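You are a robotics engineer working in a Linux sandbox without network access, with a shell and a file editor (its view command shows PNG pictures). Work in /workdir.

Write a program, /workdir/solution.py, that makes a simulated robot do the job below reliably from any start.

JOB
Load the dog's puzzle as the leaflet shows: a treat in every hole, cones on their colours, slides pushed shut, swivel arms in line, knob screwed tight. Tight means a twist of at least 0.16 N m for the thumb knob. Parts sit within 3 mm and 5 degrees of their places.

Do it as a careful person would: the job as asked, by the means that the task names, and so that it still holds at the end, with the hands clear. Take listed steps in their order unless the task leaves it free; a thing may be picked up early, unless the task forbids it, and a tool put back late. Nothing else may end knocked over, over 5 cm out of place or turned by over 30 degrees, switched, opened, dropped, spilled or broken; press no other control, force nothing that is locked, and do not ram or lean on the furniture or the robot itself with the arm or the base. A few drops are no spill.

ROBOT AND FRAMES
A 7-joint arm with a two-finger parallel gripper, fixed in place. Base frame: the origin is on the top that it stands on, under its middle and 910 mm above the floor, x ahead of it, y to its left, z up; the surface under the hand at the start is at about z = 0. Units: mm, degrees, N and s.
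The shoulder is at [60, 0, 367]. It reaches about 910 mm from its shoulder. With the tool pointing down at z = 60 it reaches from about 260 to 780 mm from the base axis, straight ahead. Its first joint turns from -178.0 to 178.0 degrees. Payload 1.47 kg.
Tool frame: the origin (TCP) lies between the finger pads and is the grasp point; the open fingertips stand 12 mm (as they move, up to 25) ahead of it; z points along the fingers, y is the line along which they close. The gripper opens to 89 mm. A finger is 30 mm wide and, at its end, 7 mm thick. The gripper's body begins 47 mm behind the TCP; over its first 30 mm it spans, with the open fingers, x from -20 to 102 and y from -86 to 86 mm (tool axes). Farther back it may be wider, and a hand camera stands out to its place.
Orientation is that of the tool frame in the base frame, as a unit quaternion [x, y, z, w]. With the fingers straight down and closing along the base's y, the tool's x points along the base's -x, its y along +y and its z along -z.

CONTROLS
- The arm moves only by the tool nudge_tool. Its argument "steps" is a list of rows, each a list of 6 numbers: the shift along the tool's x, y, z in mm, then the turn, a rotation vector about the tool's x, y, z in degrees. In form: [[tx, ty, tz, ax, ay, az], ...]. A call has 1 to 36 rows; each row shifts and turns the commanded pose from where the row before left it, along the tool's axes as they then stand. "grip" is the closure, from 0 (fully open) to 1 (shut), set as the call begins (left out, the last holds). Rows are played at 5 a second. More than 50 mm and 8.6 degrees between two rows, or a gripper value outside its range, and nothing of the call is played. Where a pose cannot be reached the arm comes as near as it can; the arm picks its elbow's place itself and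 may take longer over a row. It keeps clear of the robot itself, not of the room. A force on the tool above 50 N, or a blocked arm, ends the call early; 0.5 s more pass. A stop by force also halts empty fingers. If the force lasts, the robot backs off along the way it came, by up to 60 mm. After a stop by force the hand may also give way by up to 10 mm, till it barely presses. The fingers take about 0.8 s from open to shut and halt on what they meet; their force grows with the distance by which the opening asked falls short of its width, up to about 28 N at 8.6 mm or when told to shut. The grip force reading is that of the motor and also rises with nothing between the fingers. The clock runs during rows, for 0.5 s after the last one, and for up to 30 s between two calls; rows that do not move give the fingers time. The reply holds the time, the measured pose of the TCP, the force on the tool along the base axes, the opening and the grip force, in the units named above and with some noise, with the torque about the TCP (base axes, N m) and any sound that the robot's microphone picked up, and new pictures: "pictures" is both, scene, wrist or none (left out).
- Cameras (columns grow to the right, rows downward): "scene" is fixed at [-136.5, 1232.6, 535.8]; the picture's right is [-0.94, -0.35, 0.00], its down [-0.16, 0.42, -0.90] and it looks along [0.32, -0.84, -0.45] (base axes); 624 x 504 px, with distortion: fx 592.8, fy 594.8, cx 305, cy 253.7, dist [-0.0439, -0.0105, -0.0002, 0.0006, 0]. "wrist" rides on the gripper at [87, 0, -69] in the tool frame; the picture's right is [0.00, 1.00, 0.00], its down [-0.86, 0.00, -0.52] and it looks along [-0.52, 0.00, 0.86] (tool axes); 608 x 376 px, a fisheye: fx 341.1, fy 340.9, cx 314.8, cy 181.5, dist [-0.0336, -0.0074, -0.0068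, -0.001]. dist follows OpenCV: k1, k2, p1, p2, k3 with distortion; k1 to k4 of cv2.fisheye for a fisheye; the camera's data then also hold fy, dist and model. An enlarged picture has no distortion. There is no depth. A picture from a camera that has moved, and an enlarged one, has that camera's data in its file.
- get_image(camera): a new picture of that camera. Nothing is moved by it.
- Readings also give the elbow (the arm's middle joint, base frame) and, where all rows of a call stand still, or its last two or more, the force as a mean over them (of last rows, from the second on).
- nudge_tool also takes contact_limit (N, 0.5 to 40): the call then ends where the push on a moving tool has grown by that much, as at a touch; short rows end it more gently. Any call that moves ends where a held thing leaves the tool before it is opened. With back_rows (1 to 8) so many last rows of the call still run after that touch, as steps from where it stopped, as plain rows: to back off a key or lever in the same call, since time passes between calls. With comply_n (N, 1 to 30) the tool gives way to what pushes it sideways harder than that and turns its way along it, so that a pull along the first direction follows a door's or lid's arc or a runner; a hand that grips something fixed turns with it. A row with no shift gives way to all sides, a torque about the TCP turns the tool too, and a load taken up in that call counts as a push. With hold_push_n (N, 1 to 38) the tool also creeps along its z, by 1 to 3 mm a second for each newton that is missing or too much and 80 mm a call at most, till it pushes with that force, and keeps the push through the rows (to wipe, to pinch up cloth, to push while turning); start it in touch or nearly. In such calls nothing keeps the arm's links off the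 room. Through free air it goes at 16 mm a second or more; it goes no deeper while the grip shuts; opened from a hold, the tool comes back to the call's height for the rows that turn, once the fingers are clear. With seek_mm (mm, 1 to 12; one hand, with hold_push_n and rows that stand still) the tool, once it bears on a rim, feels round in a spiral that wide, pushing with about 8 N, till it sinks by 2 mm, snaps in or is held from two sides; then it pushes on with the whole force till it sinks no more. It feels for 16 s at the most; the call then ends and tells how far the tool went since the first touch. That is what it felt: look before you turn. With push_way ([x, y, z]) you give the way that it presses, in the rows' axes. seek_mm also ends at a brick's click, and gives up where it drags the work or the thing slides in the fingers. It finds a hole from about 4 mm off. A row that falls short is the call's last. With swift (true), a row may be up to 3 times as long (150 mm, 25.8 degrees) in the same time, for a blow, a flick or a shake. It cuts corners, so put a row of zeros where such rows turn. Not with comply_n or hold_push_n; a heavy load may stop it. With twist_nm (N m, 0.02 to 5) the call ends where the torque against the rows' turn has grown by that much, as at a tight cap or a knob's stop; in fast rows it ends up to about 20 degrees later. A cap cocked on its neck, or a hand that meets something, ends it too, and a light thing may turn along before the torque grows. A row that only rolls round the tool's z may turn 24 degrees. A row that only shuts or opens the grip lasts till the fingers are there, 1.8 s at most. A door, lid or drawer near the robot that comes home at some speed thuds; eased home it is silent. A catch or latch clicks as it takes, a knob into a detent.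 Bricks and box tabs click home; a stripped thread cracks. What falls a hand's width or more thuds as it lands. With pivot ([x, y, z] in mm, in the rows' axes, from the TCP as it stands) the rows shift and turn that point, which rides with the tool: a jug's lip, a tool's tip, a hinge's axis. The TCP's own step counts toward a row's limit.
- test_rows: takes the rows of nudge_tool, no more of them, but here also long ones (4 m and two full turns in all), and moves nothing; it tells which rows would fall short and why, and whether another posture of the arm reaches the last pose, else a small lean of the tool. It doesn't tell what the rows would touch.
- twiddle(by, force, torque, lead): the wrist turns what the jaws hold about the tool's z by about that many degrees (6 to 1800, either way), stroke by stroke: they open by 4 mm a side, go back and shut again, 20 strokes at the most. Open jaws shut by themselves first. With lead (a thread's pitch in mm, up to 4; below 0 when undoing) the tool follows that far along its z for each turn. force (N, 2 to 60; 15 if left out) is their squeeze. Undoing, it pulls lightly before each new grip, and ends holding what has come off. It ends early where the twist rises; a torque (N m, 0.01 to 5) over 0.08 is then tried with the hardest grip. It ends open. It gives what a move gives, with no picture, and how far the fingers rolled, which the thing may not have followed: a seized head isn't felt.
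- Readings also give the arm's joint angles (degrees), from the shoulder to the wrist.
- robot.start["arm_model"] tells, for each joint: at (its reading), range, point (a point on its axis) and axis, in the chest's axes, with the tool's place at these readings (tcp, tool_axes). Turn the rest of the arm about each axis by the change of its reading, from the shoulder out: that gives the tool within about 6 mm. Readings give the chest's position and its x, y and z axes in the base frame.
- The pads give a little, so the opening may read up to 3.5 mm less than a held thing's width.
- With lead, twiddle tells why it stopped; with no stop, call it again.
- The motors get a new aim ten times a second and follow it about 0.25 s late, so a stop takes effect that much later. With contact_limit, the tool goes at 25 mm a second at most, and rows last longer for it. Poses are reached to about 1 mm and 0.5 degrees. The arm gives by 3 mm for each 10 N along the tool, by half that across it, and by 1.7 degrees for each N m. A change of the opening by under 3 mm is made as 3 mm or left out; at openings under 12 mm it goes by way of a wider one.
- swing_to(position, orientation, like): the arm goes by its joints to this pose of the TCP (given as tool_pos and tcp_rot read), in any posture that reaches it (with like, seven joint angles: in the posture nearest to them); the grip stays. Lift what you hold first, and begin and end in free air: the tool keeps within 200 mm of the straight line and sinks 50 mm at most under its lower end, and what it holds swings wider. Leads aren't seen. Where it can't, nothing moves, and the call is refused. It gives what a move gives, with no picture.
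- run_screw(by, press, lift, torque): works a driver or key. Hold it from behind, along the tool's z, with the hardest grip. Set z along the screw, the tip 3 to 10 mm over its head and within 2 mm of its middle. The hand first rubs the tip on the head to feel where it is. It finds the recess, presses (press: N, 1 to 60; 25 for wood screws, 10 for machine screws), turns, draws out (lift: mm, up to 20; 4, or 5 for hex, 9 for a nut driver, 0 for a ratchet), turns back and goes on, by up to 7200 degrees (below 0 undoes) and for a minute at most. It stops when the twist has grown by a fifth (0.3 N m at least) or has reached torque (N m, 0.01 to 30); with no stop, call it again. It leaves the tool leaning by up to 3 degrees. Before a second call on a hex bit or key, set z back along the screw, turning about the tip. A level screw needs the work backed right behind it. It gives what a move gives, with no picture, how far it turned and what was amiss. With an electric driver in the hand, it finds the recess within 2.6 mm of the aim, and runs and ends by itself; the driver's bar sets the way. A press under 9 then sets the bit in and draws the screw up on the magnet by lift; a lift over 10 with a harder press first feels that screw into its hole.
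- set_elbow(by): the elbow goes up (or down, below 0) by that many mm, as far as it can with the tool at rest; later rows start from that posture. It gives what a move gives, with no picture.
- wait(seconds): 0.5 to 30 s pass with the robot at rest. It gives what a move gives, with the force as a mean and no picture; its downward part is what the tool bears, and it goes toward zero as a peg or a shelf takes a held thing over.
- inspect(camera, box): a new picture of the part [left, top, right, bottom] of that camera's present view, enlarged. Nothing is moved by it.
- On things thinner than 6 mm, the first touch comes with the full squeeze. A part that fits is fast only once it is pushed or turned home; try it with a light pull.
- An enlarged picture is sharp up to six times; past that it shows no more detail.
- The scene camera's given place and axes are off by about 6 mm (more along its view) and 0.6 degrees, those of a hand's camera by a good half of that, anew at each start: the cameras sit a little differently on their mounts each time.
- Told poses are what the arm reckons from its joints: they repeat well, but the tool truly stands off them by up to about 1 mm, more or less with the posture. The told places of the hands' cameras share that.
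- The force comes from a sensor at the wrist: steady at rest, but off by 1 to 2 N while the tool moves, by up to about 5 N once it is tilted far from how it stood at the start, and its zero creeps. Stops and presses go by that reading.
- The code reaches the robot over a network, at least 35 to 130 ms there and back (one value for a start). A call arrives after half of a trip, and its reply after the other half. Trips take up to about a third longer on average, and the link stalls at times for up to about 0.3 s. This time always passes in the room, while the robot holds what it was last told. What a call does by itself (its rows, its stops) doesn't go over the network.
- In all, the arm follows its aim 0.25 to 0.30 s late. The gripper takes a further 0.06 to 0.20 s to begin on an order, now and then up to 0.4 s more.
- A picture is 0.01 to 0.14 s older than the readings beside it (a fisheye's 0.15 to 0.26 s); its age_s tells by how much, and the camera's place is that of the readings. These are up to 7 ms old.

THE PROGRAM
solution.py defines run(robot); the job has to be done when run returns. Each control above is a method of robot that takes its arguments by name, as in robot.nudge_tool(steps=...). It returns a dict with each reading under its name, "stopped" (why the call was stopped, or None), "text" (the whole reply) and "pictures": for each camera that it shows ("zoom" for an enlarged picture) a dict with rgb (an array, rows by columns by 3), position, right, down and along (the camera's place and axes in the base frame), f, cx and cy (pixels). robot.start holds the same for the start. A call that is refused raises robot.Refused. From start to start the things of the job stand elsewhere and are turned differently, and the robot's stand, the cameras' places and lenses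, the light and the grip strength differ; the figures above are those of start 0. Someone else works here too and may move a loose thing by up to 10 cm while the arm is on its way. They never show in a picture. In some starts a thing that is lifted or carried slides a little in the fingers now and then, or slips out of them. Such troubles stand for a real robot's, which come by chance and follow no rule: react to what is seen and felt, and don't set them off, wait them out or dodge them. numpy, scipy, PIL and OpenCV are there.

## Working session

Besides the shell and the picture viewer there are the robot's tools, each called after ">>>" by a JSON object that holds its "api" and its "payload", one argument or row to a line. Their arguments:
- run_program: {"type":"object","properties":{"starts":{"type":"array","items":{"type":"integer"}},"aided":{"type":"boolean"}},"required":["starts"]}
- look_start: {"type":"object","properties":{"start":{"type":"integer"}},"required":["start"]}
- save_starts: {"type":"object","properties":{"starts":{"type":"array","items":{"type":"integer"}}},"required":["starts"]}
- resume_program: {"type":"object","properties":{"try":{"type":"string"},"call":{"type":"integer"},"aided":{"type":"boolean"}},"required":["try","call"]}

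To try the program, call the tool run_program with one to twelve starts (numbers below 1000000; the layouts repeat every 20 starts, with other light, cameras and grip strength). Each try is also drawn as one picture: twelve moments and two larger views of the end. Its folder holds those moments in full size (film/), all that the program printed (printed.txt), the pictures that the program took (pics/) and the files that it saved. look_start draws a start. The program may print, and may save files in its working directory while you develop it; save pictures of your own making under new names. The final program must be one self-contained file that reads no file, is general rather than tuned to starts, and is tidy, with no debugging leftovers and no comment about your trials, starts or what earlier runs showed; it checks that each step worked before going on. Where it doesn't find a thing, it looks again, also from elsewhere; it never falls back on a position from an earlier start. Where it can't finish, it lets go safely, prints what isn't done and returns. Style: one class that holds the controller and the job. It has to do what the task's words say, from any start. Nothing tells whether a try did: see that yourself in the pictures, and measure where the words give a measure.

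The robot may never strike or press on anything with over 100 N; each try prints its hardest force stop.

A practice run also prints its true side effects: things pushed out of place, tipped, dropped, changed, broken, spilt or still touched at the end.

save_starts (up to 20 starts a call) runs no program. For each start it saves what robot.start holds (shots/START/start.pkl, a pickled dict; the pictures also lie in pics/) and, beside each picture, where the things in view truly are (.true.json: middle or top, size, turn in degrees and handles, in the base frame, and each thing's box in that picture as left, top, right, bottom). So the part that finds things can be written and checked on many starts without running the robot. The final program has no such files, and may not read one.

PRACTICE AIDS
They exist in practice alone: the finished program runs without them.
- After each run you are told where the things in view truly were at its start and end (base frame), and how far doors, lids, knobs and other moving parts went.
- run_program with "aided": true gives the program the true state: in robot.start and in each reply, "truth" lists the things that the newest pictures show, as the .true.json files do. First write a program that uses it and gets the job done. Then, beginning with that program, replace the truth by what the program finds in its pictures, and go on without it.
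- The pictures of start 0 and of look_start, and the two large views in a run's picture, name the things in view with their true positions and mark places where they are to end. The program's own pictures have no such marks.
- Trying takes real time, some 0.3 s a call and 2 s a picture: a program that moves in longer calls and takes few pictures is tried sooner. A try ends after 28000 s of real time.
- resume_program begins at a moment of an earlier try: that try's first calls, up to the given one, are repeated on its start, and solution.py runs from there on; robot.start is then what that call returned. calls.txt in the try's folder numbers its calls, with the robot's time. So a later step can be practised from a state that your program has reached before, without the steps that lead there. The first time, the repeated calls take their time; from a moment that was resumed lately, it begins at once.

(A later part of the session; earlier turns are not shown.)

>>> {"api": "run_program", "payload": {
  "starts": [140,141,142,143,144,145,154,159]
}}

```text
start 140: the program ran to its end; ended at 2073 s after 1349 calls; force stops 0; side effects: none; picture: runs/056_start140/film.png
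truly, at the start (base frame, mm): dog puzzle base middle [270.0, 185.0, 52.0], turned -90.0 degrees; dog treat middle [25.0, 266.0, 8.0], turned -26.0 degrees; dog treat middle [231.0, 643.0, 18.0], turned 162.0 degrees; dog treat middle [92.0, 607.0, 8.0], turned -56.0 degrees; dog treat middle [109.0, 662.0, 8.0], turned -176.0 degrees; dog treat middle [277.0, 397.0, 8.0], turned 164.0 degrees; dog treat middle [409.0, 329.0, 8.0], turned -109.0 degrees; dog treat middle [153.0, 694.0, 12.0], turned -79.0 degrees; dog treat middle [485.0, 536.0, 8.0], turned 9.0 degrees; dog treat middle [369.0, 602.0, 18.0], turned -19.0 degrees; dog treat middle [348.0, 410.0, 8.0], turned -136.0 degrees; red cone middle [234.0, 799.0, 25.0], turned -126.0 degrees; yellow cone middle [433.0, 404.0, 25.0], turned 125.0 degrees; green cone middle [96.0, 532.0, 25.0], turned -102.0 degrees; blue cone middle [417.0, 534.0, 35.0], turned -99.0 degrees; slide cover middle [280.0, -84.0, 24.0], turned -82.0 degrees
truly, at the end (base frame, mm): dog puzzle base middle [270.0, 185.0, 52.0], turned -90.0 degrees; red cone middle [275.0, 296.0, 49.0], turned 149.0 degrees; yellow cone middle [340.0, 295.0, 49.0], turned 128.0 degrees; green cone middle [340.0, 75.0, 49.0], turned -178.0 degrees; blue cone middle [275.0, 76.0, 49.0], turned -111.0 degrees; slide cover middle [203.0, 266.0, 40.0], turned -90.0 degrees; slide cover middle [204.0, 104.0, 40.0], turned -90.0 degrees; swivel arm middle [310.0, 186.0, 46.0], turned -90.0 degrees; swivel arm middle [310.0, 186.0, 69.0], turned 90.0 degrees; swivel cover middle [310.0, 185.0, 86.0], turned -90.0 degrees; thumb knob middle [310.0, 186.0, 104.0], turned -13.0 degrees; dog puzzle leaflet middle [593.0, 282.0, 133.0], turned -95.0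 degrees
A part has slipped from the fingers (treat).
A part has slipped from the fingers (lid).
The puzzle is loaded.
2072.7 s 1349 calls 284 cpu {'straight': 195, 'glide': 182, 'swing': 548}

start 141: the program ran to its end; ended at 2785 s after 1782 calls; force stops 0; side effects: dp treat6 broken; picture: runs/056_start141/film.png
truly, at the start (base frame, mm): dog puzzle base middle [284.0, 131.0, 52.0], turned -86.0 degrees; dog treat middle [542.0, 559.0, 8.0], turned 39.0 degrees; dog treat middle [158.0, 391.0, 8.0], turned 133.0 degrees; dog treat middle [413.0, 320.0, 8.0], turned 165.0 degrees; dog treat middle [323.0, 368.0, 8.0], turned 121.0 degrees; dog treat middle [239.0, 640.0, 18.0], turned -111.0 degrees; dog treat middle [315.0, 543.0, 18.0], turned 89.0 degrees; dog treat middle [459.0, 157.0, 8.0], turned -71.0 degrees; dog treat middle [134.0, 313.0, 8.0], turned 60.0 degrees; dog treat middle [506.0, 624.0, 8.0], turned 37.0 degrees; dog treat middle [-13.0, 329.0, 8.0], turned 165.0 degrees; red cone middle [35.0, 402.0, 25.0], turned 50.0 degrees; yellow cone middle [365.0, 613.0, 35.0], turned 25.0 degrees; green cone middle [224.0, 344.0, 25.0], turned -6.0 degrees; blue cone middle [78.0, 596.0, 25.0], turned -31.0 degrees; slide cover middle [114.0, -166.0, 14.0], turned -128.0 degrees
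truly, at the end (base frame, mm): dog puzzle base middle [284.0, 131.0, 52.0], turned -86.0 degrees; dog treat middle [315.0, 544.0, 18.0], turned 85.0 degrees; dog treat middle [318.0, 175.0, 70.0], turned 9.0 degrees; red cone middle [282.0, 242.0, 49.0], turned -32.0 degrees; yellow cone middle [347.0, 246.0, 49.0], turned 31.0 degrees; green cone middle [361.0, 26.0, 49.0], turned -1.0 degrees; blue cone middle [296.0, 22.0, 49.0], turned -70.0 degrees; slide cover middle [222.0, 46.0, 40.0], turned -86.0 degrees; slide cover middle [212.0, 208.0, 40.0], turned -86.0 degrees; swivel arm middle [323.0, 133.0, 69.0], turned -86.0 degrees; swivel arm middle [323.0, 134.0, 46.0], turned -86.0 degrees; swivel cover middle [375.0, -108.0, 16.0], turned -90.0 degrees; thumb knob middle [398.0, -202.0, 22.0], turned -179.0 degrees; dog puzzle leaflet middle [615.0, 302.0, 133.0], turned -96.0 degrees
A part has slipped from the fingers (arm).
Not done: right treat in the upper arm, lid, knob
2785.1 s 1782 calls 449 cpu {'straight': 354, 'glide': 370, 'swing': 855}

start 142: the program ran to its end; ended at 1682 s after 977 calls; force stops 0; side effects: none; picture: runs/056_start142/film.png
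truly, at the start (base frame, mm): dog puzzle base middle [246.0, 91.0, 52.0], turned -94.0 degrees; dog treat middle [454.0, 262.0, 8.0], turned 23.0 degrees; dog treat middle [171.0, 501.0, 18.0], turned 83.0 degrees; dog treat middle [8.0, 362.0, 8.0], turned -39.0 degrees; dog treat middle [335.0, 548.0, 18.0], turned 3.0 degrees; dog treat middle [432.0, 313.0, 8.0], turned 100.0 degrees; dog treat middle [175.0, 598.0, 18.0], turned 71.0 degrees; dog treat middle [231.0, 659.0, 8.0], turned -21.0 degrees; dog treat middle [74.0, 266.0, 8.0], turned -12.0 degrees; dog treat middle [113.0, 394.0, 8.0], turned -133.0 degrees; red cone middle [393.0, 418.0, 35.0], turned 38.0 degrees; yellow cone middle [126.0, 305.0, 25.0], turned 88.0 degrees; green cone middle [311.0, 433.0, 35.0], turned 33.0 degrees; blue cone middle [459.0, 168.0, 25.0], turned 162.0 degrees; slide cover middle [466.0, -364.0, 14.0], turned 59.0 degrees; slide cover middle [456.0, -119.0, 14.0], turned 102.0 degrees
truly, at the end (base frame, mm): dog puzzle base middle [246.0, 91.0, 52.0], turned -94.0 degrees; red cone middle [257.0, 200.0, 49.0], turned 38.0 degrees; yellow cone middle [323.0, 196.0, 49.0], turned 81.0 degrees; green cone middle [308.0, -24.0, 49.0], turned 30.0 degrees; blue cone middle [242.0, -19.0, 49.0], turned 68.0 degrees; slide cover middle [173.0, 15.0, 40.0], turned 86.0 degrees; slide cover middle [185.0, 176.0, 40.0], turned 86.0 degrees; swivel arm middle [286.0, 88.0, 46.0], turned -94.0 degrees; swivel arm middle [286.0, 88.0, 69.0], turned 86.0 degrees; swivel cover middle [286.0, 88.0, 86.0], turned 86.0 degrees; thumb knob middle [285.0, 88.0, 104.0], turned -11.0 degrees; dog puzzle leaflet middle [631.0, 230.0, 133.0], turned -99.0 degrees
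The puzzle is loaded.
1682.0 s 977 calls 191 cpu {'straight': 175, 'glide': 227, 'swing': 331}

start 143: the program ran to its end; ended at 1295 s after 858 calls; force stops 0; side effects: none; picture: runs/056_start143/film.png
truly, at the start (base frame, mm): dog puzzle base middle [220.0, 235.0, 52.0], turned -90.0 degrees; dog treat middle [124.0, 651.0, 18.0], turned 93.0 degrees; dog treat middle [33.0, 531.0, 8.0], turned -110.0 degrees; dog treat middle [228.0, 448.0, 8.0], turned -18.0 degrees; dog treat middle [134.0, 596.0, 18.0], turned 1.0 degrees; dog treat middle [338.0, 517.0, 8.0], turned -22.0 degrees; dog treat middle [427.0, 645.0, 8.0], turned 28.0 degrees; dog treat middle [365.0, 699.0, 18.0], turned 136.0 degrees; dog treat middle [-14.0, 647.0, 8.0], turned -115.0 degrees; dog treat middle [132.0, 723.0, 18.0], turned 87.0 degrees; dog treat middle [398.0, 357.0, 8.0], turned -80.0 degrees; red cone middle [116.0, 451.0, 25.0], turned -95.0 degrees; yellow cone middle [330.0, 449.0, 25.0], turned 27.0 degrees; green cone middle [13.0, 398.0, 25.0], turned 115.0 degrees; blue cone middle [282.0, 672.0, 35.0], turned 111.0 degrees; slide cover middle [407.0, 25.0, 14.0], turned 79.0 degrees
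truly, at the end (base frame, mm): dog puzzle base middle [235.0, 231.0, 52.0], turned -91.0 degrees; dog treat middle [276.0, 196.0, 46.0], turned 96.0 degrees; dog treat middle [275.0, 267.0, 46.0], turned -104.0 degrees; dog treat middle [132.0, 723.0, 18.0], turned 87.0 degrees; dog treat middle [422.0, 271.0, 8.0], turned -81.0 degrees; red cone middle [241.0, 341.0, 49.0], turned -144.0 degrees; yellow cone middle [307.0, 341.0, 49.0], turned 23.0 degrees; green cone middle [305.0, 120.0, 49.0], turned 39.0 degrees; blue cone middle [239.0, 121.0, 49.0], turned 170.0 degrees; slide cover middle [169.0, 313.0, 40.0], turned 89.0 degrees; slide cover middle [169.0, 151.0, 40.0], turned 90.0 degrees; swivel arm middle [210.0, -71.0, 22.0], turned -91.0 degrees; swivel arm middle [275.0, 231.0, 46.0], turned 90.0 degrees; swivel cover middle [356.0, -59.0, 16.0], turned 175.0 degrees; thumb knob middle [248.0, -9.0, 22.0], turned -57.0 degrees; puzzle piece board middle [250.0, -61.0, 5.0], turned -89.0 degrees
The job had to stop: not enough values to unpack (expected at least 1, got 0)
Not done: upper swivel arm, left treat in the upper arm, right treat in the upper arm, lid, knob
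1294.8 s 858 calls 186 cpu {'straight': 113, 'glide': 145, 'swing': 298}

start 144: the program ran to its end; ended at 1623 s after 969 calls; force stops 0; side effects: none; picture: runs/056_start144/film.png
truly, at the start (base frame, mm): dog puzzle base middle [261.0, -136.0, 52.0], turned -138.0 degrees; dog treat middle [557.0, 283.0, 18.0], turned 32.0 degrees; dog treat middle [500.0, 87.0, 18.0], turned -161.0 degrees; dog treat middle [421.0, 334.0, 8.0], turned 146.0 degrees; dog treat middle [582.0, 193.0, 18.0], turned -163.0 degrees; dog treat middle [385.0, 100.0, 8.0], turned -15.0 degrees; dog treat middle [451.0, 124.0, 18.0], turned -158.0 degrees; dog treat middle [751.0, 61.0, 8.0], turned -8.0 degrees; dog treat middle [393.0, 207.0, 8.0], turned -88.0 degrees; dog treat middle [715.0, 136.0, 18.0], turned 138.0 degrees; dog treat middle [594.0, -64.0, 8.0], turned 169.0 degrees; red cone middle [435.0, -226.0, 25.0], turned -151.0 degrees; yellow cone middle [624.0, 15.0, 35.0], turned -11.0 degrees; green cone middle [198.0, 124.0, 25.0], turned 116.0 degrees; blue cone middle [510.0, -95.0, 25.0], turned 74.0 degrees; slide cover middle [33.0, -300.0, 24.0], turned -163.0 degrees
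truly, at the end (base frame, mm): dog puzzle base middle [261.0, -136.0, 52.0], turned -138.0 degrees; red cone middle [346.0, -66.0, 49.0], turned -153.0 degrees; yellow cone middle [390.0, -114.0, 49.0], turned -18.0 degrees; green cone middle [226.0, -262.0, 49.0], turned 119.0 degrees; blue cone middle [182.0, -213.0, 49.0], turned 72.0 degrees; slide cover middle [276.0, -32.0, 40.0], turned -138.0 degrees; slide cover middle [156.0, -140.0, 40.0], turned 42.0 degrees; swivel arm middle [287.0, -165.0, 46.0], turned -138.0 degrees; swivel arm middle [287.0, -166.0, 69.0], turned -138.0 degrees; swivel cover middle [288.0, -166.0, 86.0], turned 42.0 degrees; thumb knob middle [287.0, -166.0, 104.0], turned 59.0 degrees; dog puzzle leaflet middle [592.0, -333.0, 133.0], turned -135.0 degrees; biscuit barrel lid middle [311.0, -594.0, 189.0], turned -165.0 degrees
The puzzle is loaded.
1622.7 s 969 calls 182 cpu {'straight': 131, 'glide': 157, 'swing': 333}

start 145: the program ran to its end; ended at 1833 s after 1145 calls; force stops 0; side effects: none; picture: runs/056_start145/film.png
truly, at the start (base frame, mm): dog puzzle base middle [270.0, 185.0, 52.0], turned -90.0 degrees; dog treat middle [93.0, 241.0, 8.0], turned -66.0 degrees; dog treat middle [263.0, 372.0, 8.0], turned 83.0 degrees; dog treat middle [94.0, 398.0, 8.0], turned -10.0 degrees; dog treat middle [514.0, 565.0, 8.0], turned 28.0 degrees; dog treat middle [49.0, 617.0, 8.0], turned -50.0 degrees; dog treat middle [445.0, 351.0, 8.0], turned 16.0 degrees; dog treat middle [308.0, 723.0, 11.0], turned -3.0 degrees; dog treat middle [349.0, 385.0, 8.0], turned -146.0 degrees; dog treat middle [200.0, 408.0, 8.0], turned -101.0 degrees; red cone middle [230.0, 636.0, 35.0], turned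 -74.0 degrees; yellow cone middle [293.0, 546.0, 35.0], turned 87.0 degrees; green cone middle [21.0, 516.0, 25.0], turned 21.0 degrees; blue cone middle [352.0, 613.0, 35.0], turned 39.0 degrees; slide cover middle [272.0, -231.0, 24.0], turned -71.0 degrees; slide cover middle [436.0, 136.0, 14.0], turned -150.0 degrees
truly, at the end (base frame, mm): dog puzzle base middle [269.0, 185.0, 52.0], turned -90.0 degrees; red cone middle [274.0, 295.0, 49.0], turned -115.0 degrees; yellow cone middle [339.0, 295.0, 49.0], turned 91.0 degrees; green cone middle [340.0, 75.0, 49.0], turned 23.0 degrees; blue cone middle [274.0, 76.0, 49.0], turned 44.0 degrees; slide cover middle [203.0, 266.0, 40.0], turned 90.0 degrees; slide cover middle [204.0, 104.0, 40.0], turned 90.0 degrees; swivel arm middle [309.0, 186.0, 46.0], turned -90.0 degrees; swivel arm middle [309.0, 185.0, 69.0], turned -90.0 degrees; swivel cover middle [310.0, 185.0, 86.0], turned 90.0 degrees; thumb knob middle [309.0, 185.0, 104.0], turned 96.0 degrees; dog puzzle leaflet middle [616.0, 305.0, 133.0], turned -98.0 degrees
A part has slipped from the fingers (lid).
The puzzle is loaded.
1832.7 s 1145 calls 218 cpu {'straight': 150, 'glide': 133, 'swing': 442}

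start 154: the program ran to its end; ended at 1663 s after 1005 calls; force stops 0; side effects: none; picture: runs/056_start154/film.png
truly, at the start (base frame, mm): dog puzzle base middle [292.0, 180.0, 52.0], turned -88.0 degrees; dog treat middle [276.0, 609.0, 18.0], turned 129.0 degrees; dog treat middle [280.0, 502.0, 18.0], turned 177.0 degrees; dog treat middle [425.0, 377.0, 8.0], turned -104.0 degrees; dog treat middle [86.0, 564.0, 8.0], turned 150.0 degrees; dog treat middle [387.0, 709.0, 18.0], turned 49.0 degrees; dog treat middle [317.0, 658.0, 18.0], turned 115.0 degrees; dog treat middle [175.0, 384.0, 8.0], turned -139.0 degrees; dog treat middle [511.0, 605.0, 8.0], turned -29.0 degrees; dog treat middle [458.0, 464.0, 8.0], turned -48.0 degrees; dog treat middle [228.0, 665.0, 18.0], turned 76.0 degrees; red cone middle [347.0, 404.0, 25.0], turned 11.0 degrees; yellow cone middle [269.0, 421.0, 25.0], turned 115.0 degrees; green cone middle [-28.0, 390.0, 25.0], turned 136.0 degrees; blue cone middle [458.0, 303.0, 25.0], turned -96.0 degrees; slide cover middle [297.0, -241.0, 22.0], turned 58.0 degrees
truly, at the end (base frame, mm): dog puzzle base middle [291.0, 180.0, 52.0], turned -88.0 degrees; red cone middle [293.0, 290.0, 49.0], turned 16.0 degrees; yellow cone middle [358.0, 292.0, 49.0], turned 120.0 degrees; green cone middle [367.0, 73.0, 49.0], turned 53.0 degrees; blue cone middle [301.0, 70.0, 49.0], turned -94.0 degrees; slide cover middle [223.0, 258.0, 40.0], turned -88.0 degrees; slide cover middle [229.0, 97.0, 40.0], turned -88.0 degrees; swivel arm middle [331.0, 182.0, 69.0], turned -88.0 degrees; swivel arm middle [331.0, 182.0, 46.0], turned -88.0 degrees; swivel cover middle [332.0, 182.0, 86.0], turned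 -88.0 degrees; thumb knob middle [331.0, 181.0, 104.0], turned 75.0 degrees; dog puzzle leaflet middle [640.0, 329.0, 133.0], turned -83.0 degrees
The puzzle is loaded.
1663.0 s 1005 calls 201 cpu {'straight': 175, 'glide': 141, 'swing': 386}

start 159: the program ran to its end; ended at 1532 s after 945 calls; force stops 0; side effects: none; picture: runs/056_start159/film.png
truly, at the start (base frame, mm): dog puzzle base middle [252.0, 91.0, 52.0], turned -85.0 degrees; dog treat middle [-10.0, 488.0, 8.0], turned 168.0 degrees; dog treat middle [335.0, 589.0, 18.0], turned 98.0 degrees; dog treat middle [392.0, 355.0, 8.0], turned 133.0 degrees; dog treat middle [24.0, 293.0, 8.0], turned 150.0 degrees; dog treat middle [298.0, 409.0, 18.0], turned -60.0 degrees; dog treat middle [376.0, 574.0, 18.0], turned -85.0 degrees; dog treat middle [410.0, 296.0, 8.0], turned -59.0 degrees; dog treat middle [444.0, 380.0, 12.0], turned 26.0 degrees; dog treat middle [440.0, 209.0, 8.0], turned -166.0 degrees; dog treat middle [40.0, 525.0, 8.0], turned 116.0 degrees; red cone middle [164.0, 331.0, 25.0], turned 33.0 degrees; yellow cone middle [493.0, 483.0, 25.0], turned 106.0 degrees; green cone middle [199.0, 433.0, 35.0], turned -13.0 degrees; blue cone middle [265.0, 596.0, 35.0], turned 101.0 degrees; slide cover middle [481.0, -316.0, 14.0], turned -160.0 degrees
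truly, at the end (base frame, mm): dog puzzle base middle [251.0, 91.0, 52.0], turned -85.0 degrees; red cone middle [247.0, 201.0, 49.0], turned -8.0 degrees; yellow cone middle [312.0, 206.0, 49.0], turned 113.0 degrees; green cone middle [330.0, -12.0, 49.0], turned -67.0 degrees; blue cone middle [267.0, -18.0, 49.0], turned 104.0 degrees; slide cover middle [193.0, 5.0, 40.0], turned -85.0 degrees; slide cover middle [179.0, 166.0, 40.0], turned 95.0 degrees; swivel arm middle [292.0, 94.0, 69.0], turned -85.0 degrees; swivel arm middle [291.0, 95.0, 46.0], turned 95.0 degrees; swivel cover middle [292.0, 95.0, 86.0], turned -85.0 degrees; thumb knob middle [291.0, 94.0, 104.0], turned 61.0 degrees; dog puzzle leaflet middle [653.0, 241.0, 133.0], turned -94.0 degrees
The puzzle is loaded.
1531.7 s 945 calls 185 cpu {'straight': 101, 'glide': 190, 'swing': 308}
```

```bash
cd /workdir; grep -n ">fill" runs/056_start143/log.txt | tail -2; n=$(grep -n ">fill upper" runs/056_start143/log.txt | cut -d: -f1); tail -n +$n runs/056_start143/log.txt | cut -c1-260 | head -70
```

```text
551:>fill right treat in the lower arm @1154.0 #757
584:>fill upper swivel arm @1212.9 #799
>fill upper swivel arm @1212.9 #799
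  >make_room  @1212.9 #799
  <make_room -> None (0.0)
  >study {kind=arm pose=<[194.8 -56.8   9.9] y91.0 t0.0> merit=2.00} @1212.9 #799
    leg curved tight False/28 cost 342 5s -> True <[ 157.6 -126.   208.9] y49.0 t31.4>
    measure {kind=arm pose=<[194.8 -56.8   9.9] y91.0 t0.0> merit=2.00} [v191,v193] -> 0.18 (1.5)
    leg curved tight True/12 cost 2109 5s -> True <[192.5 -45.1 231.4] y72.3 t17.4>
    leg curved tight True/11 cost 235 3s -> False <[206.6  20.1 243. ] y80.0 t10.0>
    travel failed <[206.6  20.1 243. ] y80.0 t10.0>
    leg curved tight True/10 cost 21 3s -> False <[196.6 -27.8 403. ] y75.4 t13.6>
    travel failed <[231.3  10.8 243. ] y60.0 t10.0>
    leg curved tight True/9 cost 17 4s -> False <[204.9 -32.1 403.4] y77.1 t13.6>
    travel failed <[210.3  51.  144.4] y-100.0 t130.0>
    leg curved tight True/9 cost 14 3s -> False <[204.8 -32.5 403.5] y77.1 t13.6>
    travel failed <[215.6  81.1 207.4] y-100.0 t130.0>
    leg curved tight True/4 cost 6 3s -> False <[214.1 -31.5 327.6] y78.5 t13.7>
    travel failed <[167.7  80.8 207.4] y-80.0 t130.0>
  <study -> None (7.2)
  >study {kind=arm pose=<[210.  -72.1   9.9] y89.3 t0.3> merit=2.19} @1252.3 #822
    leg curved tight True/4 cost 6 3s -> False <[214.1 -31.8 327.5] y78.6 t13.7>
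    travel failed <[ 203.8 -112.2  165.6] y80.0 t20.0>
    leg curved tight True/4 cost 6 2s -> False <[213.8 -31.4 327.9] y78.5 t13.7>
    travel failed <[ 217.9 -111.9  165.6] y100.0 t20.0>
    leg curved tight True/4 cost 6 3s -> False <[214.3 -31.6 327.3] y78.3 t13.7>
    travel failed <[ 231.  -106.8  165.6] y120.0 t20.0>
    leg curved tight True/6 cost 9 2s -> False <[202.  -27.8 291.7] y76.4 t13.8>
    travel failed <[ 197.6 -147.6  150.2] y80.0 t35.0>
    leg curved tight True/3 cost 4 3s -> False <[213.1 -29.9 307.7] y78.0 t14.1>
    travel failed <[ 224.1 -147.3  150.2] y100.0 t35.0>
  <study -> None (1.6)
  >study {kind=arm pose=<[ 195.1 -250.6   -0.1] y-0.2 t0.5> merit=1.15} @1264.8 #832
    leg curved tight True/3 cost 4 3s -> False <[213.2 -30.7 307.8] y78.0 t13.8>
    travel failed <[ 195.6 -252.5  161.2] y80.0 t5.0>
    leg curved tight True/4 cost 6 2s -> False <[214.1 -31.2 327.2] y78.3 t13.9>
    travel failed <[ 196.3 -252.2  161.2] y100.0 t5.0>
    leg curved tight True/4 cost 6 2s -> False <[213.6 -31.4 327.6] y78.4 t13.8>
    travel failed <[ 194.9 -252.5  161.2] y60.0 t5.0>
    leg curved tight True/6 cost 16 2s -> False <[202.  -27.8 291.7] y76.4 t13.8>
    travel failed <[ 157.3 -265.2  155.6] y20.0 t20.0>
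    leg curved tight True/11 cost 16 2s -> False <[202.  -27.8 371.7] y76.4 t13.8>
    travel failed <[ 194.3 -252.3  161.2] y40.0 t5.0>
  <study -> None (1.5)
  >look_round 20 @1277.2 #842
    . #843 nudge_tool g=0.00 [203.1, -27.9, 247.6] F[8.1, 0.0, -13.0] w85.4 0.0N   
    . #845 nudge_tool g=-1.00 [206.0, -32.5, 248.6] F[4.6, -1.9, -3.3] w88.1 0.0N stopped in row 2: the arm was blocked (arm near the robot's body); the commanded pose is now the measured one  
    leg curved tight True/6 cost 82 2s -> False <[233.7 -81.4 299.8] y45.5 t7.9>
    travel failed <[ -90.5 -413.4  420. ] y-110.0 t12.0>
    leg curved tight True/10 cost 144 2s -> False <[202.  -27.8 440. ] y76.4 t13.8>
    travel failed <[ 210.5 -413.4  420. ] y-70.0 t12.0>
    leg curved tight True/10 cost 145 2s -> False <[202.  -27.8 440. ] y76.4 t13.8>
    travel failed <[ 441.1 -220.   420. ] y-30.0 t12.0>
    leg curved tight True/10 cost 145 2s -> False <[202.  -27.8 440. ] y76.4 t13.8>
    travel failed <[493.3  76.4 420. ] y10.0 t12.0>
    leg curved tight True/10 cost 145 2s -> False <[202.  -27.8 440. ] y76.4 t13.8>
    travel failed <[342.8 337.1 420. ] y50.0 t12.0>
    leg curved tight True/10 cost 145 2s -> False <[202.  -27.8 440. ] y76.4 t13.8>
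    travel failed <[ 60. 440. 420.] y90.0 t12.0>
leg curved tight True/10 cost 145 2s -> False <[202.  -27.8 440. ] y76.4 t13.8>
travel failed <[491.8 -84.6 420. ] y-11.1 t12.0>
```

```bash
cd /workdir && grep -n ">fill" runs/056_start141/log.txt | tail -4; n=$(grep -n ">fill right treat in the upper" runs/056_start141/log.txt | cut -d: -f1); tail -n +$n runs/056_start141/log.txt | cut -c1-220 | head -70
```

```text
616:>fill right treat in the lower arm @1392.6 #865
649:>fill upper swivel arm @1473.5 #914
685:>fill left treat in the upper arm @1529.1 #956
933:>fill right treat in the upper arm @2133.3 #1320
>fill right treat in the upper arm @2133.3 #1320
  >check right treat in the upper arm @2133.3 #1320
    fit see_base [v343] 0.95 d[ 0.  -0.  -0.  -0.1  0.1 -0. ]
    see_base  -> True (0.2)
    fit see_seat [v344] 0.49 n107 first 0.27 
    fit see_base [v345] 0.91 d[ 0.1  0.6 -0.3 -0.   0.   0. ]
    see_base  -> True (0.2)
    fit see_seat [v346] 0.56 n107 first 0.31 
    fit see_base [v347] 0.88 d[ 0.1 -0.7  0.  -0.   0.  -0. ]
    see_base  -> True (0.2)
    fit see_seat [v348] 0.61 n107 first 0.27 
  <check -> {kind=treat pose=<[324.5  98.3  62. ] y-86.2 t0.1> merit=2.00 misfit=inf} (5.6)
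  >make_room  @2146.0 #1330
  <make_room -> None (0.0)
  >study {kind=treat pose=<[313.4 543.2  11.6] y151.7 t0.0> merit=2.00} @2146.0 #1330
    measure {kind=treat pose=<[313.4 543.2  11.6] y151.7 t0.0> merit=2.00} [v350,v352] -> 0.65 (0.8)
  <study -> {kind=treat pose=<[312.7 543.   11.1] y154.1 t0.0> merit=2.00} (3.4)
  plan {kind=treat pose=<[312.7 543.   11.1] y154.1 t0.0> merit=2.00} right treat in the upper arm 0 -> {cost=21.32 hold=<[ 0.   0.  31.1] y0.0 t0.0> direct=True} (1.7)
  >pick {kind=treat pose=<[312.7 543.   11.1] y154.1 t0.0> merit=2.00} {cost=21.32 hold=<[ 0.   0.  31.1] y0.0 t0.0> direct=True} @2157.7 #1338
    . #1339 nudge_tool g=0.66 [310.4, 543.7, 169.6] F[-0.9, 0.3, -0.1] w30.1 0.1N   
    fit pick [v353] 0.51 d[ 1.4  0.8 -0.1 -0.   0.   0. ]
  <pick -> False (0.3)
  >check right treat in the upper arm @2171.5 #1345
    fit see_base [v354] 0.93 d[ 0.4 -0.5  0.2 -0.   0.   0. ]
    see_base  -> True (0.2)
    fit see_seat [v355] 0.59 n107 first 0.26 
    fit see_base [v356] 0.95 d[ 0.4  0.4 -0.1 -0.  -0.   0. ]
    see_base  -> True (0.2)
    fit see_seat [v357] 0.62 n107 first 0.34 
    fit see_base [v358] 0.91 d[-0.4  0.1 -0.5 -0.1  0.  -0. ]
    see_base  -> True (0.2)
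    fit see_seat [v359] 0.47 n107 first 0.25 
  <check -> {kind=treat pose=<[324.7  98.1  61.7] y-86.2 t0.0> merit=2.00 misfit=inf} (5.9)
  >make_room  @2190.1 #1358
  <make_room -> None (0.0)
  >check lower swivel arm @2190.1 #1358
    fit see_base [v360] 0.90 d[-0.2  0.1  0.2 -0.1  0.   0. ]
    see_base  -> True (0.2)
    fit see_seat [v361] 0.74 n7 first 0.0 [-0.6 -1.7  0.1  0.2 -0.  -2.9]
  <check -> {kind=arm pose=<[322.  132.4  34. ] y-89.1 t0.2> merit=2.00 misfit=0.82} (0.7)
  >check upper swivel arm @2195.5 #1362
    fit see_base [v362] 0.96 d[ 0.3  0.7 -0.2 -0.   0.   0.1]
    see_base  -> True (0.2)
    fit see_seat [v363] 0.88 n1 first 0.88 [-0.1 -0.4 -0.3  0.1 -0.3  0.2]
  <check -> {kind=arm pose=<[322.8 134.4  56.4] y-85.9 t0.3> merit=2.00 misfit=0.17} (0.5)
  >study {kind=treat pose=<[312.7 543.   11.1] y154.1 t0.0> merit=2.00} @2199.6 #1366
    measure {kind=treat pose=<[312.7 543.   11.1] y154.1 t0.0> merit=2.00} [v365,v367] -> 0.58 (0.9)
    measure {kind=treat pose=<[315.1 542.9  10.4] y149.8 t8.0> merit=2.00} [v367,v369] -> 0.70 (0.9)
  <study -> {kind=treat pose=<[315.  542.5  10.8] y147.4 t6.4> merit=2.00} (5.6)
  plan {kind=treat pose=<[315.  542.5  10.8] y147.4 t6.4> merit=2.00} right treat in the upper arm 1 -> {cost=21.71 hold=<[ 0.   0.  31.1] y0.0 t0.0> direct=True} (1.5)
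  >pick {kind=treat pose=<[315.  542.5  10.8] y147.4 t6.4> merit=2.00} {cost=21.71 hold=<[ 0.   0.  31.1] y0.0 t0.0> direct=True} @2219.5 #1380
    . #1381 nudge_tool g=0.66 [349.1, 555.9, 164.0] F[-0.7, 0.7, -0.1] w30.1 0.0N   
    fit pick [v370] 0.50 d[ 0.5  0.1 -0.   0.  -0.   0. ]
  <pick -> False (0.3)
  >check right treat in the upper arm @2230.4 #1386
    fit see_base [v371] 0.92 d[-0.2 -1.4  0.7 -0.1  0.  -0.1]
    see_base  -> True (0.2)
    fit see_seat [v372] 0.65 n107 first 0.29 
    fit see_base [v373] 0.96 d[ 0.7  0.6 -0.5 -0.  -0.   0.1]
    see_base  -> True (0.2)
    fit see_seat [v374] 0.72 n107 first 0.33 
    fit see_base [v375] 0.90 d[-0.6 -0.1 -0.1 -0.1  0.  -0.1]
    see_base  -> True (0.2)
    fit see_seat [v376] 0.50 n107 first 0.19 
  <check -> {kind=treat pose=<[325.3  98.9  61.4] y-86.2 t0.0> merit=2.00 misfit=inf} (6.1)
  >make_room  @2248.8 #1399
  <make_room -> None (0.0)
  >check lower swivel arm @2248.8 #1399
    fit see_base [v377] 0.90 d[-0.   0.1  0.  -0.1  0.  -0. ]
    see_base  -> True (0.2)
```

```bash
cd /workdir && sed -n 685,933p runs/056_start141/log.txt | grep -v "see_base\|make_room\|best_put" | cut -c1-190 | head -90
```

```text
>fill left treat in the upper arm @1529.1 #956
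  >study {kind=treat pose=<[313.5 543.5   9.8] y-0.9 t0.0> merit=2.00} @1529.1 #956
    measure {kind=treat pose=<[313.5 543.5   9.8] y-0.9 t0.0> merit=2.00} [v225,v227] -> 0.72 (1.0)
  <study -> {kind=treat pose=<[314.4 543.    9.7] y155.7 t7.3> merit=2.00} (3.9)
  plan {kind=treat pose=<[314.4 543.    9.7] y155.7 t7.3> merit=2.00} left treat in the upper arm 0 -> {cost=22.11 hold=<[ 0.   0.  31.1] y0.0 t0.0> direct=True} (1.4)
  >pick {kind=treat pose=<[314.4 543.    9.7] y155.7 t7.3> merit=2.00} {cost=22.11 hold=<[ 0.   0.  31.1] y0.0 t0.0> direct=True} @1539.1 #965
    . #966 nudge_tool g=0.66 [254.6, 592.5, 146.2] F[0.0, -1.2, 1.4] w30.4 0.0N   
    fit pick [v228] 0.47 d[ 0.9  0.4  0.  -0.   0.  -0. ]
  <pick -> False (0.5)
  >check lower swivel arm @1559.0 #973
    fit see_seat [v230] 0.84 n1 first 0.84 [-0.4  0.2 -0.1 -0.5 -0.   0.2]
  <check -> {kind=arm pose=<[322.3 133.9  34.1] y-86.0 t0.6> merit=2.00 misfit=0.18} (0.5)
  >check upper swivel arm @1565.6 #978
    fit see_seat [v232] 0.86 n1 first 0.86 [-0.2 -0.5 -0.2 -0.2  0.2  0.3]
  <check -> {kind=arm pose=<[322.5 133.2  57. ] y-86.0 t0.4> merit=2.00 misfit=0.20} (0.3)
  >study {kind=treat pose=<[458.3 157.    0.1] y-2.6 t0.0> merit=2.00} @1565.6 #980
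    measure {kind=treat pose=<[458.3 157.    0.1] y-2.6 t0.0> merit=2.00} [v234,v236] -> 0.62 (1.5)
  <study -> {kind=treat pose=<[459.5 160.1   0.8] y-122.0 t10.0> merit=2.00} (4.9)
  plan {kind=treat pose=<[459.5 160.1   0.8] y-122.0 t10.0> merit=2.00} left treat in the upper arm 1 -> {cost=54.49 hold=<[ 9.4  0.  32.8] y0.0 t10.0> direct=True} (2.7)
  >pick {kind=treat pose=<[459.5 160.1   0.8] y-122.0 t10.0> merit=2.00} {cost=54.49 hold=<[ 9.4  0.  32.8] y0.0 t10.0> direct=True} @1581.6 #990
    . #991 nudge_tool g=0.66 [420.5, 222.6, 211.4] F[-0.9, 0.1, 0.4] w30.4 0.1N   
    fit pick [v237] 0.49 d[-0.4 -0.   0.  -0.  -0.  -0. ]
  <pick -> False (0.4)
  >check lower swivel arm @1600.5 #996
    fit see_seat [v239] 0.95 n1 first 0.95 [-0.5  0.3 -0.1 -0.5  0.3 -0. ]
  <check -> {kind=arm pose=<[322.6 134.3  34.3] y-86.2 t0.6> merit=2.00 misfit=0.22} (0.5)
  >check upper swivel arm @1607.4 #1001
    fit see_seat [v241] 0.90 n1 first 0.9 [ 0.  -0.3 -0.4 -0.  -0.4  0.1]
  <check -> {kind=arm pose=<[323.1 133.7  57. ] y-86.1 t0.5> merit=2.00 misfit=0.14} (0.3)
  >study {kind=treat pose=<[314.4 543.    9.7] y155.7 t7.3> merit=2.00} @1607.4 #1003
    measure {kind=treat pose=<[314.4 543.    9.7] y155.7 t7.3> merit=2.00} [v243,v245] -> 0.66 (0.9)
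  <study -> {kind=treat pose=<[313.6 543.2  11.2] y155.9 t0.0> merit=2.00} (3.3)
  plan {kind=treat pose=<[313.6 543.2  11.2] y155.9 t0.0> merit=2.00} left treat in the upper arm 2 -> {cost=21.25 hold=<[ 0.   0.  31.1] y0.0 t0.0> direct=True} (1.7)
  >pick {kind=treat pose=<[313.6 543.2  11.2] y155.9 t0.0> merit=2.00} {cost=21.25 hold=<[ 0.   0.  31.1] y0.0 t0.0> direct=True} @1617.3 #1011
    . #1012 nudge_tool g=0.66 [285.6, 519.7, 163.2] F[-1.0, 0.4, 0.0] w30.4 0.0N   
    fit pick [v246] 0.49 d[ 0.6  0.5 -0.1 -0.   0.  -0. ]
  <pick -> False (0.2)
  >check lower swivel arm @1630.9 #1018
    fit see_seat [v248] 0.47 n7 first 0.32 
    fit see_seat [v250] 0.67 n7 first 0.67 [-0.9  0.2 -0.5  0.8  0.7 -0.2]
  <check -> {kind=arm pose=<[321.1 134.6  33.5] y-86.4 t1.0> merit=2.00 misfit=0.37} (1.7)
  >check upper swivel arm @1653.0 #1030
    fit see_seat [v252] 0.85 n1 first 0.85 [-0.3 -0.5 -0.1 -0.   0.2  0.2]
  <check -> {kind=arm pose=<[321.7 134.   56.9] y-86.0 t0.2> merit=2.00 misfit=0.24} (0.3)
  >study {kind=treat pose=<[459.5 160.1   0.8] y-122.0 t10.0> merit=2.00} @1653.0 #1032
    measure {kind=treat pose=<[459.5 160.1   0.8] y-122.0 t10.0> merit=2.00} [v254,v256] -> 0.56 (1.4)
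    measure {kind=treat pose=<[458.1 157.2  -0.4] y-128.5 t0.0> merit=2.00} [v256,v258] -> 0.59 (1.2)
    measure {kind=treat pose=<[458.6 158.7  -0. ] y-107.0 t6.8> merit=2.00} [v258,v260] -> 0.72 (1.2)
  <study -> {kind=treat pose=<[457.7 156.4  -1.1] y69.9 t7.7> merit=2.00} (10.0)
  plan {kind=treat pose=<[457.7 156.4  -1.1] y69.9 t7.7> merit=2.00} left treat in the upper arm 3 -> {cost=95.58 hold=<[-8.2  0.  33.3] y0.0 t40.0> direct=True} (2.2)
  >pick {kind=treat pose=<[457.7 156.4  -1.1] y69.9 t7.7> merit=2.00} {cost=95.58 hold=<[-8.2  0.  33.3] y0.0 t40.0> direct=True} @1700.0 #1056
    . #1057 nudge_tool g=0.66 [382.1, 158.1, 211.2] F[-0.9, 0.1, 0.5] w30.4 0.1N   
    leg curved tight True/22 cost 219 6s -> True <[453.  155.4  68.4] y42.7 t33.5>
    fit pick [v261] 0.68 d[-0.7 -1.4  0.   0.  -0.  -0. ]
    lower <[452.3 153.9  32.9] y42.7 t33.5> -> True (0.0)
    . #1066 nudge_tool g=0.77 [452.8, 154.5, 33.3] F[-0.9, 0.5, 0.6] w21.1 1.8N   
    . #1068 nudge_tool g=0.66 [452.7, 154.5, 33.2] F[-1.0, 0.3, 0.5] w30.1 0.0N   
    . #1070 nudge_tool g=0.78 [452.7, 154.6, 33.1] F[-0.9, 0.5, 0.5] w19.5 0.0N stopped in row 1: the held thing left the tool; the commanded pose is now the measured one  
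    . #1072 nudge_tool g=0.66 [452.7, 154.6, 33.0] F[-1.2, 0.3, 0.3] w29.4 0.1N   
    . #1074 nudge_tool g=0.78 [452.7, 154.6, 33.0] F[-1.0, 0.5, 0.5] w19.2 1.4N   
    . #1076 nudge_tool g=0.66 [452.7, 154.6, 33.0] F[-1.0, 0.1, 0.6] w30.1 0.1N   
  <pick -> False (0.4)
  >drag {kind=treat pose=<[457.7 156.4  -1.1] y69.9 t7.7> merit=2.00} [-18.4  18.4   0. ] @1736.7 #1078
    best_stroke arr(1464, 4, 4) <[456.8 154.   16.9] y0.0 t0.0> <[438.4 172.3  16.9] y0.0 t0.0> 0 -> <[-1.6  8.9 27.7] y91.5 t20.0> (2.8)
    . #1079 nudge_tool g=1.00 [452.6, 154.3, 68.5] F[-0.7, 0.2, 0.8] w0.0 22.1N   
    leg curved tight True/12 cost 161 4s -> True <[455.2 162.9  74.7] y91.5 t20.0>
    lower <[455.2 162.9  44.7] y91.5 t20.0> -> True (0.0)
  <drag -> None (3.1)
  >check lower swivel arm @1762.8 #1089
    fit see_seat [v263] 1.00 n1 first 1.0 [-0.5  0.2 -0.  -0.2 -0.1  0.1]
  <check -> {kind=arm pose=<[322.2 133.8  34.2] y-86.1 t0.2> merit=2.00 misfit=0.22} (0.5)
  >check upper swivel arm @1768.9 #1094
    fit see_seat [v265] 0.82 n1 first 0.82 [ 1.7  1.   2.5  1.6 -3.7 -0.2]
    fit see_seat [v267] 0.87 n1 first 0.87 [ 0.  -0.2 -0.2 -0.2 -0.4  0. ]
  <check -> {kind=arm pose=<[323.4 134.3  56.7] y-86.2 t0.4> merit=2.00 misfit=0.13} (0.6)
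  >study {kind=treat pose=<[313.6 543.2  11.2] y155.9 t0.0> merit=2.00} @1773.6 #1100
    measure {kind=treat pose=<[313.6 543.2  11.2] y155.9 t0.0> merit=2.00} [v269,v271] -> 0.68 (0.8)
  <study -> {kind=treat pose=<[313.6 543.3  10.8] y153.2 t0.0> merit=2.00} (2.9)
  plan {kind=treat pose=<[313.6 543.3  10.8] y153.2 t0.0> merit=2.00} left treat in the upper arm 4 -> {cost=21.24 hold=<[ 0.   0.  31.1] y0.0 t0.0> direct=True} (1.4)
  >pick {kind=treat pose=<[313.6 543.3  10.8] y153.2 t0.0> merit=2.00} {cost=21.24 hold=<[ 0.   0.  31.1] y0.0 t0.0> direct=True} @1782.5 #1108
    . #1109 nudge_tool g=0.66 [285.3, 519.3, 164.6] F[-1.1, 0.5, 0.1] w30.1 0.1N   
    fit pick [v272] 0.49 d[ 0.4  0.1 -0.1 -0.   0.   0. ]
  <pick -> False (0.2)
  >check lower swivel arm @1796.1 #1115
    fit see_seat [v274] 0.46 n7 first 0.37 
    fit see_seat [v276] 0.99 n1 first 0.99 [-0.5  0.3  0.1 -0.2 -0.1  0.1]
  <check -> {kind=arm pose=<[321.1 134.5  34.3] y-86.1 t0.3> merit=2.00 misfit=0.24} (1.1)
  >check upper swivel arm @1819.6 #1127
    fit see_seat [v278] 0.95 n1 first 0.95 [-0.3 -0.4 -0.3 -0.   0.2  0.2]
  <check -> {kind=arm pose=<[321.4 133.8  56.9] y-86.0 t0.3> merit=2.00 misfit=0.21} (0.3)
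```

```bash
cd /workdir && ls runs/056_start143 | grep -v "^[vp][0-9]" ; sed -n 798,822p runs/056_start143/calls.txt | cut -c1-330
```

```text
calls.txt
film
film.png
log.txt
pics
printed.txt
solution.py
798 1213.1 s inspect
799 1213.4 s inspect
800 1214.8 s nudge_tool
801 1216.8 s swing_to
802 1218.0 s wait
803 1218.2 s get_image
804 1219.7 s inspect
805 1223.4 s swing_to
806 1224.4 s nudge_tool
807 1225.5 s swing_to
808 1226.8 s wait
809 1227.0 s get_image
810 1228.7 s inspect
811 1231.6 s swing_to
812 1236.3 s nudge_tool
813 1238.1 s nudge_tool
814 1239.2 s nudge_tool
815 1241.0 s nudge_tool
816 1242.5 s nudge_tool
817 1244.5 s nudge_tool
818 1246.0 s nudge_tool
819 1248.3 s nudge_tool
820 1249.4 s nudge_tool
821 1251.0 s nudge_tool
822 1252.3 s nudge_tool
```

```bash
cd /workdir && cat show.py; grep "fit pick" runs/056_start141/log.txt | head -22 | cut -c1-60 | tr '\n' ';'; python show.py 056_start141 228:l 237:l 261:l 225:l 227:l 234:l
```

```text
"""show.py RUN n[:h|:b|:l|:s<seat idx>] ... : views with overlays (h held refit, b base, l loose parts)"""
from off import *
import sys
exec(open('final.py').read());G=globals()
d=sorted(glob.glob(f'runs/{sys.argv[1]}*'),key=len)[0];c=setup(G,d);ims=[]
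for a in sys.argv[2:]:
    n,_,what=a.partition(':');v=view(G,c,d,int(n));im=(255*(v.rgb/255.)**.7).astype(np.uint8)
    if im.shape[0]<im.shape[1]: im=np.vstack([im,np.zeros((im.shape[1]-im.shape[0],)+im.shape[1:],np.uint8)])
    if 'h' in what:
        m=PARTS[c.held.kind];v.hand=v.hand[:9];p0=v.tool@c.held.offset;draw(c,v,m,p0,im=im,col=(255,0,0))
        p,s=c.fit(m,p0,[v],(4,3,2,1.2,.8,.5),slack=(4,1,4,1,8,1),axes=v.tool[:3,:3]);draw(c,v,m,p,im=im);print(n,round(s,2),gap(c.held.offset,np.linalg.inv(v.tool)@p))
    if 'b' in what: draw(c,v,BASE,c.base,im=im)
    if 'l' in what:
        for p in v.s['loose']:
            if (p['pose'][:3,3]-c.eye(v)[:3,3])@c.eye(v)[:3,2]>0: draw(c,v,PARTS[p['kind']],p['pose'],im=im)
    if what[:1]=='s': s=list(leaflet())[int(what[1:])];draw(c,v,PARTS[s.kind],c.base@s.pose,im=im)
    cv2.putText(im,n,(5,25),0,.8,(255,255,0),2);ims.append(im)
cols=min(len(ims),3 if len(ims)<7 else 4);sheet('a',ims,cols,min(608,1500//cols))
    fit pick [v24] 0.97 d[ 1.2  0.1  0.  -0.   0.  -0. ];    fit pick [v34] 0.91 d[-0.3 -0.4 -0.  -0.   0.  -0. ];    fit pick [v44] 0.96 d[ 0.  -0.2  0.1 -0.   0.   0. ];    fit pick [v54] 0.95 d[-0.4 -0.4 -0.  -0.   0.   0. ];    fit pick [v64] 0.94 d[ 0.4 -0.  -0.  -0.   0.   0. ];    fit pick [v74] 0.97 d[ 0.4 -1.   0.2 -0.   0.  -0. ];    fit pick [v84] 0.97 d[-0.5 -0.5  0.1 -0.   0.  -0.1];    fit pick [v96] 0.96 d[-0.3  0.4  0.4 -0.   0.  -0. ];    fit pick [v110] 1.00 d[ 0.3 -0.6  0.2  0.   0.  -0. ];    fit pick [v120] 1.00 d[-0.2  0.1 -0.3 -0.   0.  -0. ];    fit pick [v130] 1.00 d[-0.4 -0.  -0.1 -0.   0.   0. ];    fit pick [v140] 1.00 d[ 0.5  0.5 -0.  -0.   0.  -0. ];    fit pick [v150] 0.99 d[ 0.5  1.1 -0.2 -0.   0.  -0. ];    fit pick [v174] 1.00 d[ 1.   0.3  0.3 -0.   0.  -0. ];    fit pick [v185] 0.94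 d[ 0.  -0.6  0.1 -0.   0.   0. ];    fit pick [v192] 0.93 d[ 0.2  0.7  0.  -0.   0.  -0. ];    fit pick [v199] 0.97 d[ 0.8  0.5  0.  -0.  -0.  -0. ];    fit pick [v209] 0.95 d[ 0.2  0.5  0.1 -0.   0.  -0. ];    fit pick [v219] 0.99 d[ 0.1  1.1 -0.1 -0.   0.  -0. ];    fit pick [v228] 0.47 d[ 0.9  0.4  0.  -0.   0.  -0. ];    fit pick [v237] 0.49 d[-0.4 -0.   0.  -0.  -0.  -0. ];    fit pick [v246] 0.49 d[ 0.6  0.5 -0.1 -0.   0.  -0. ];
```

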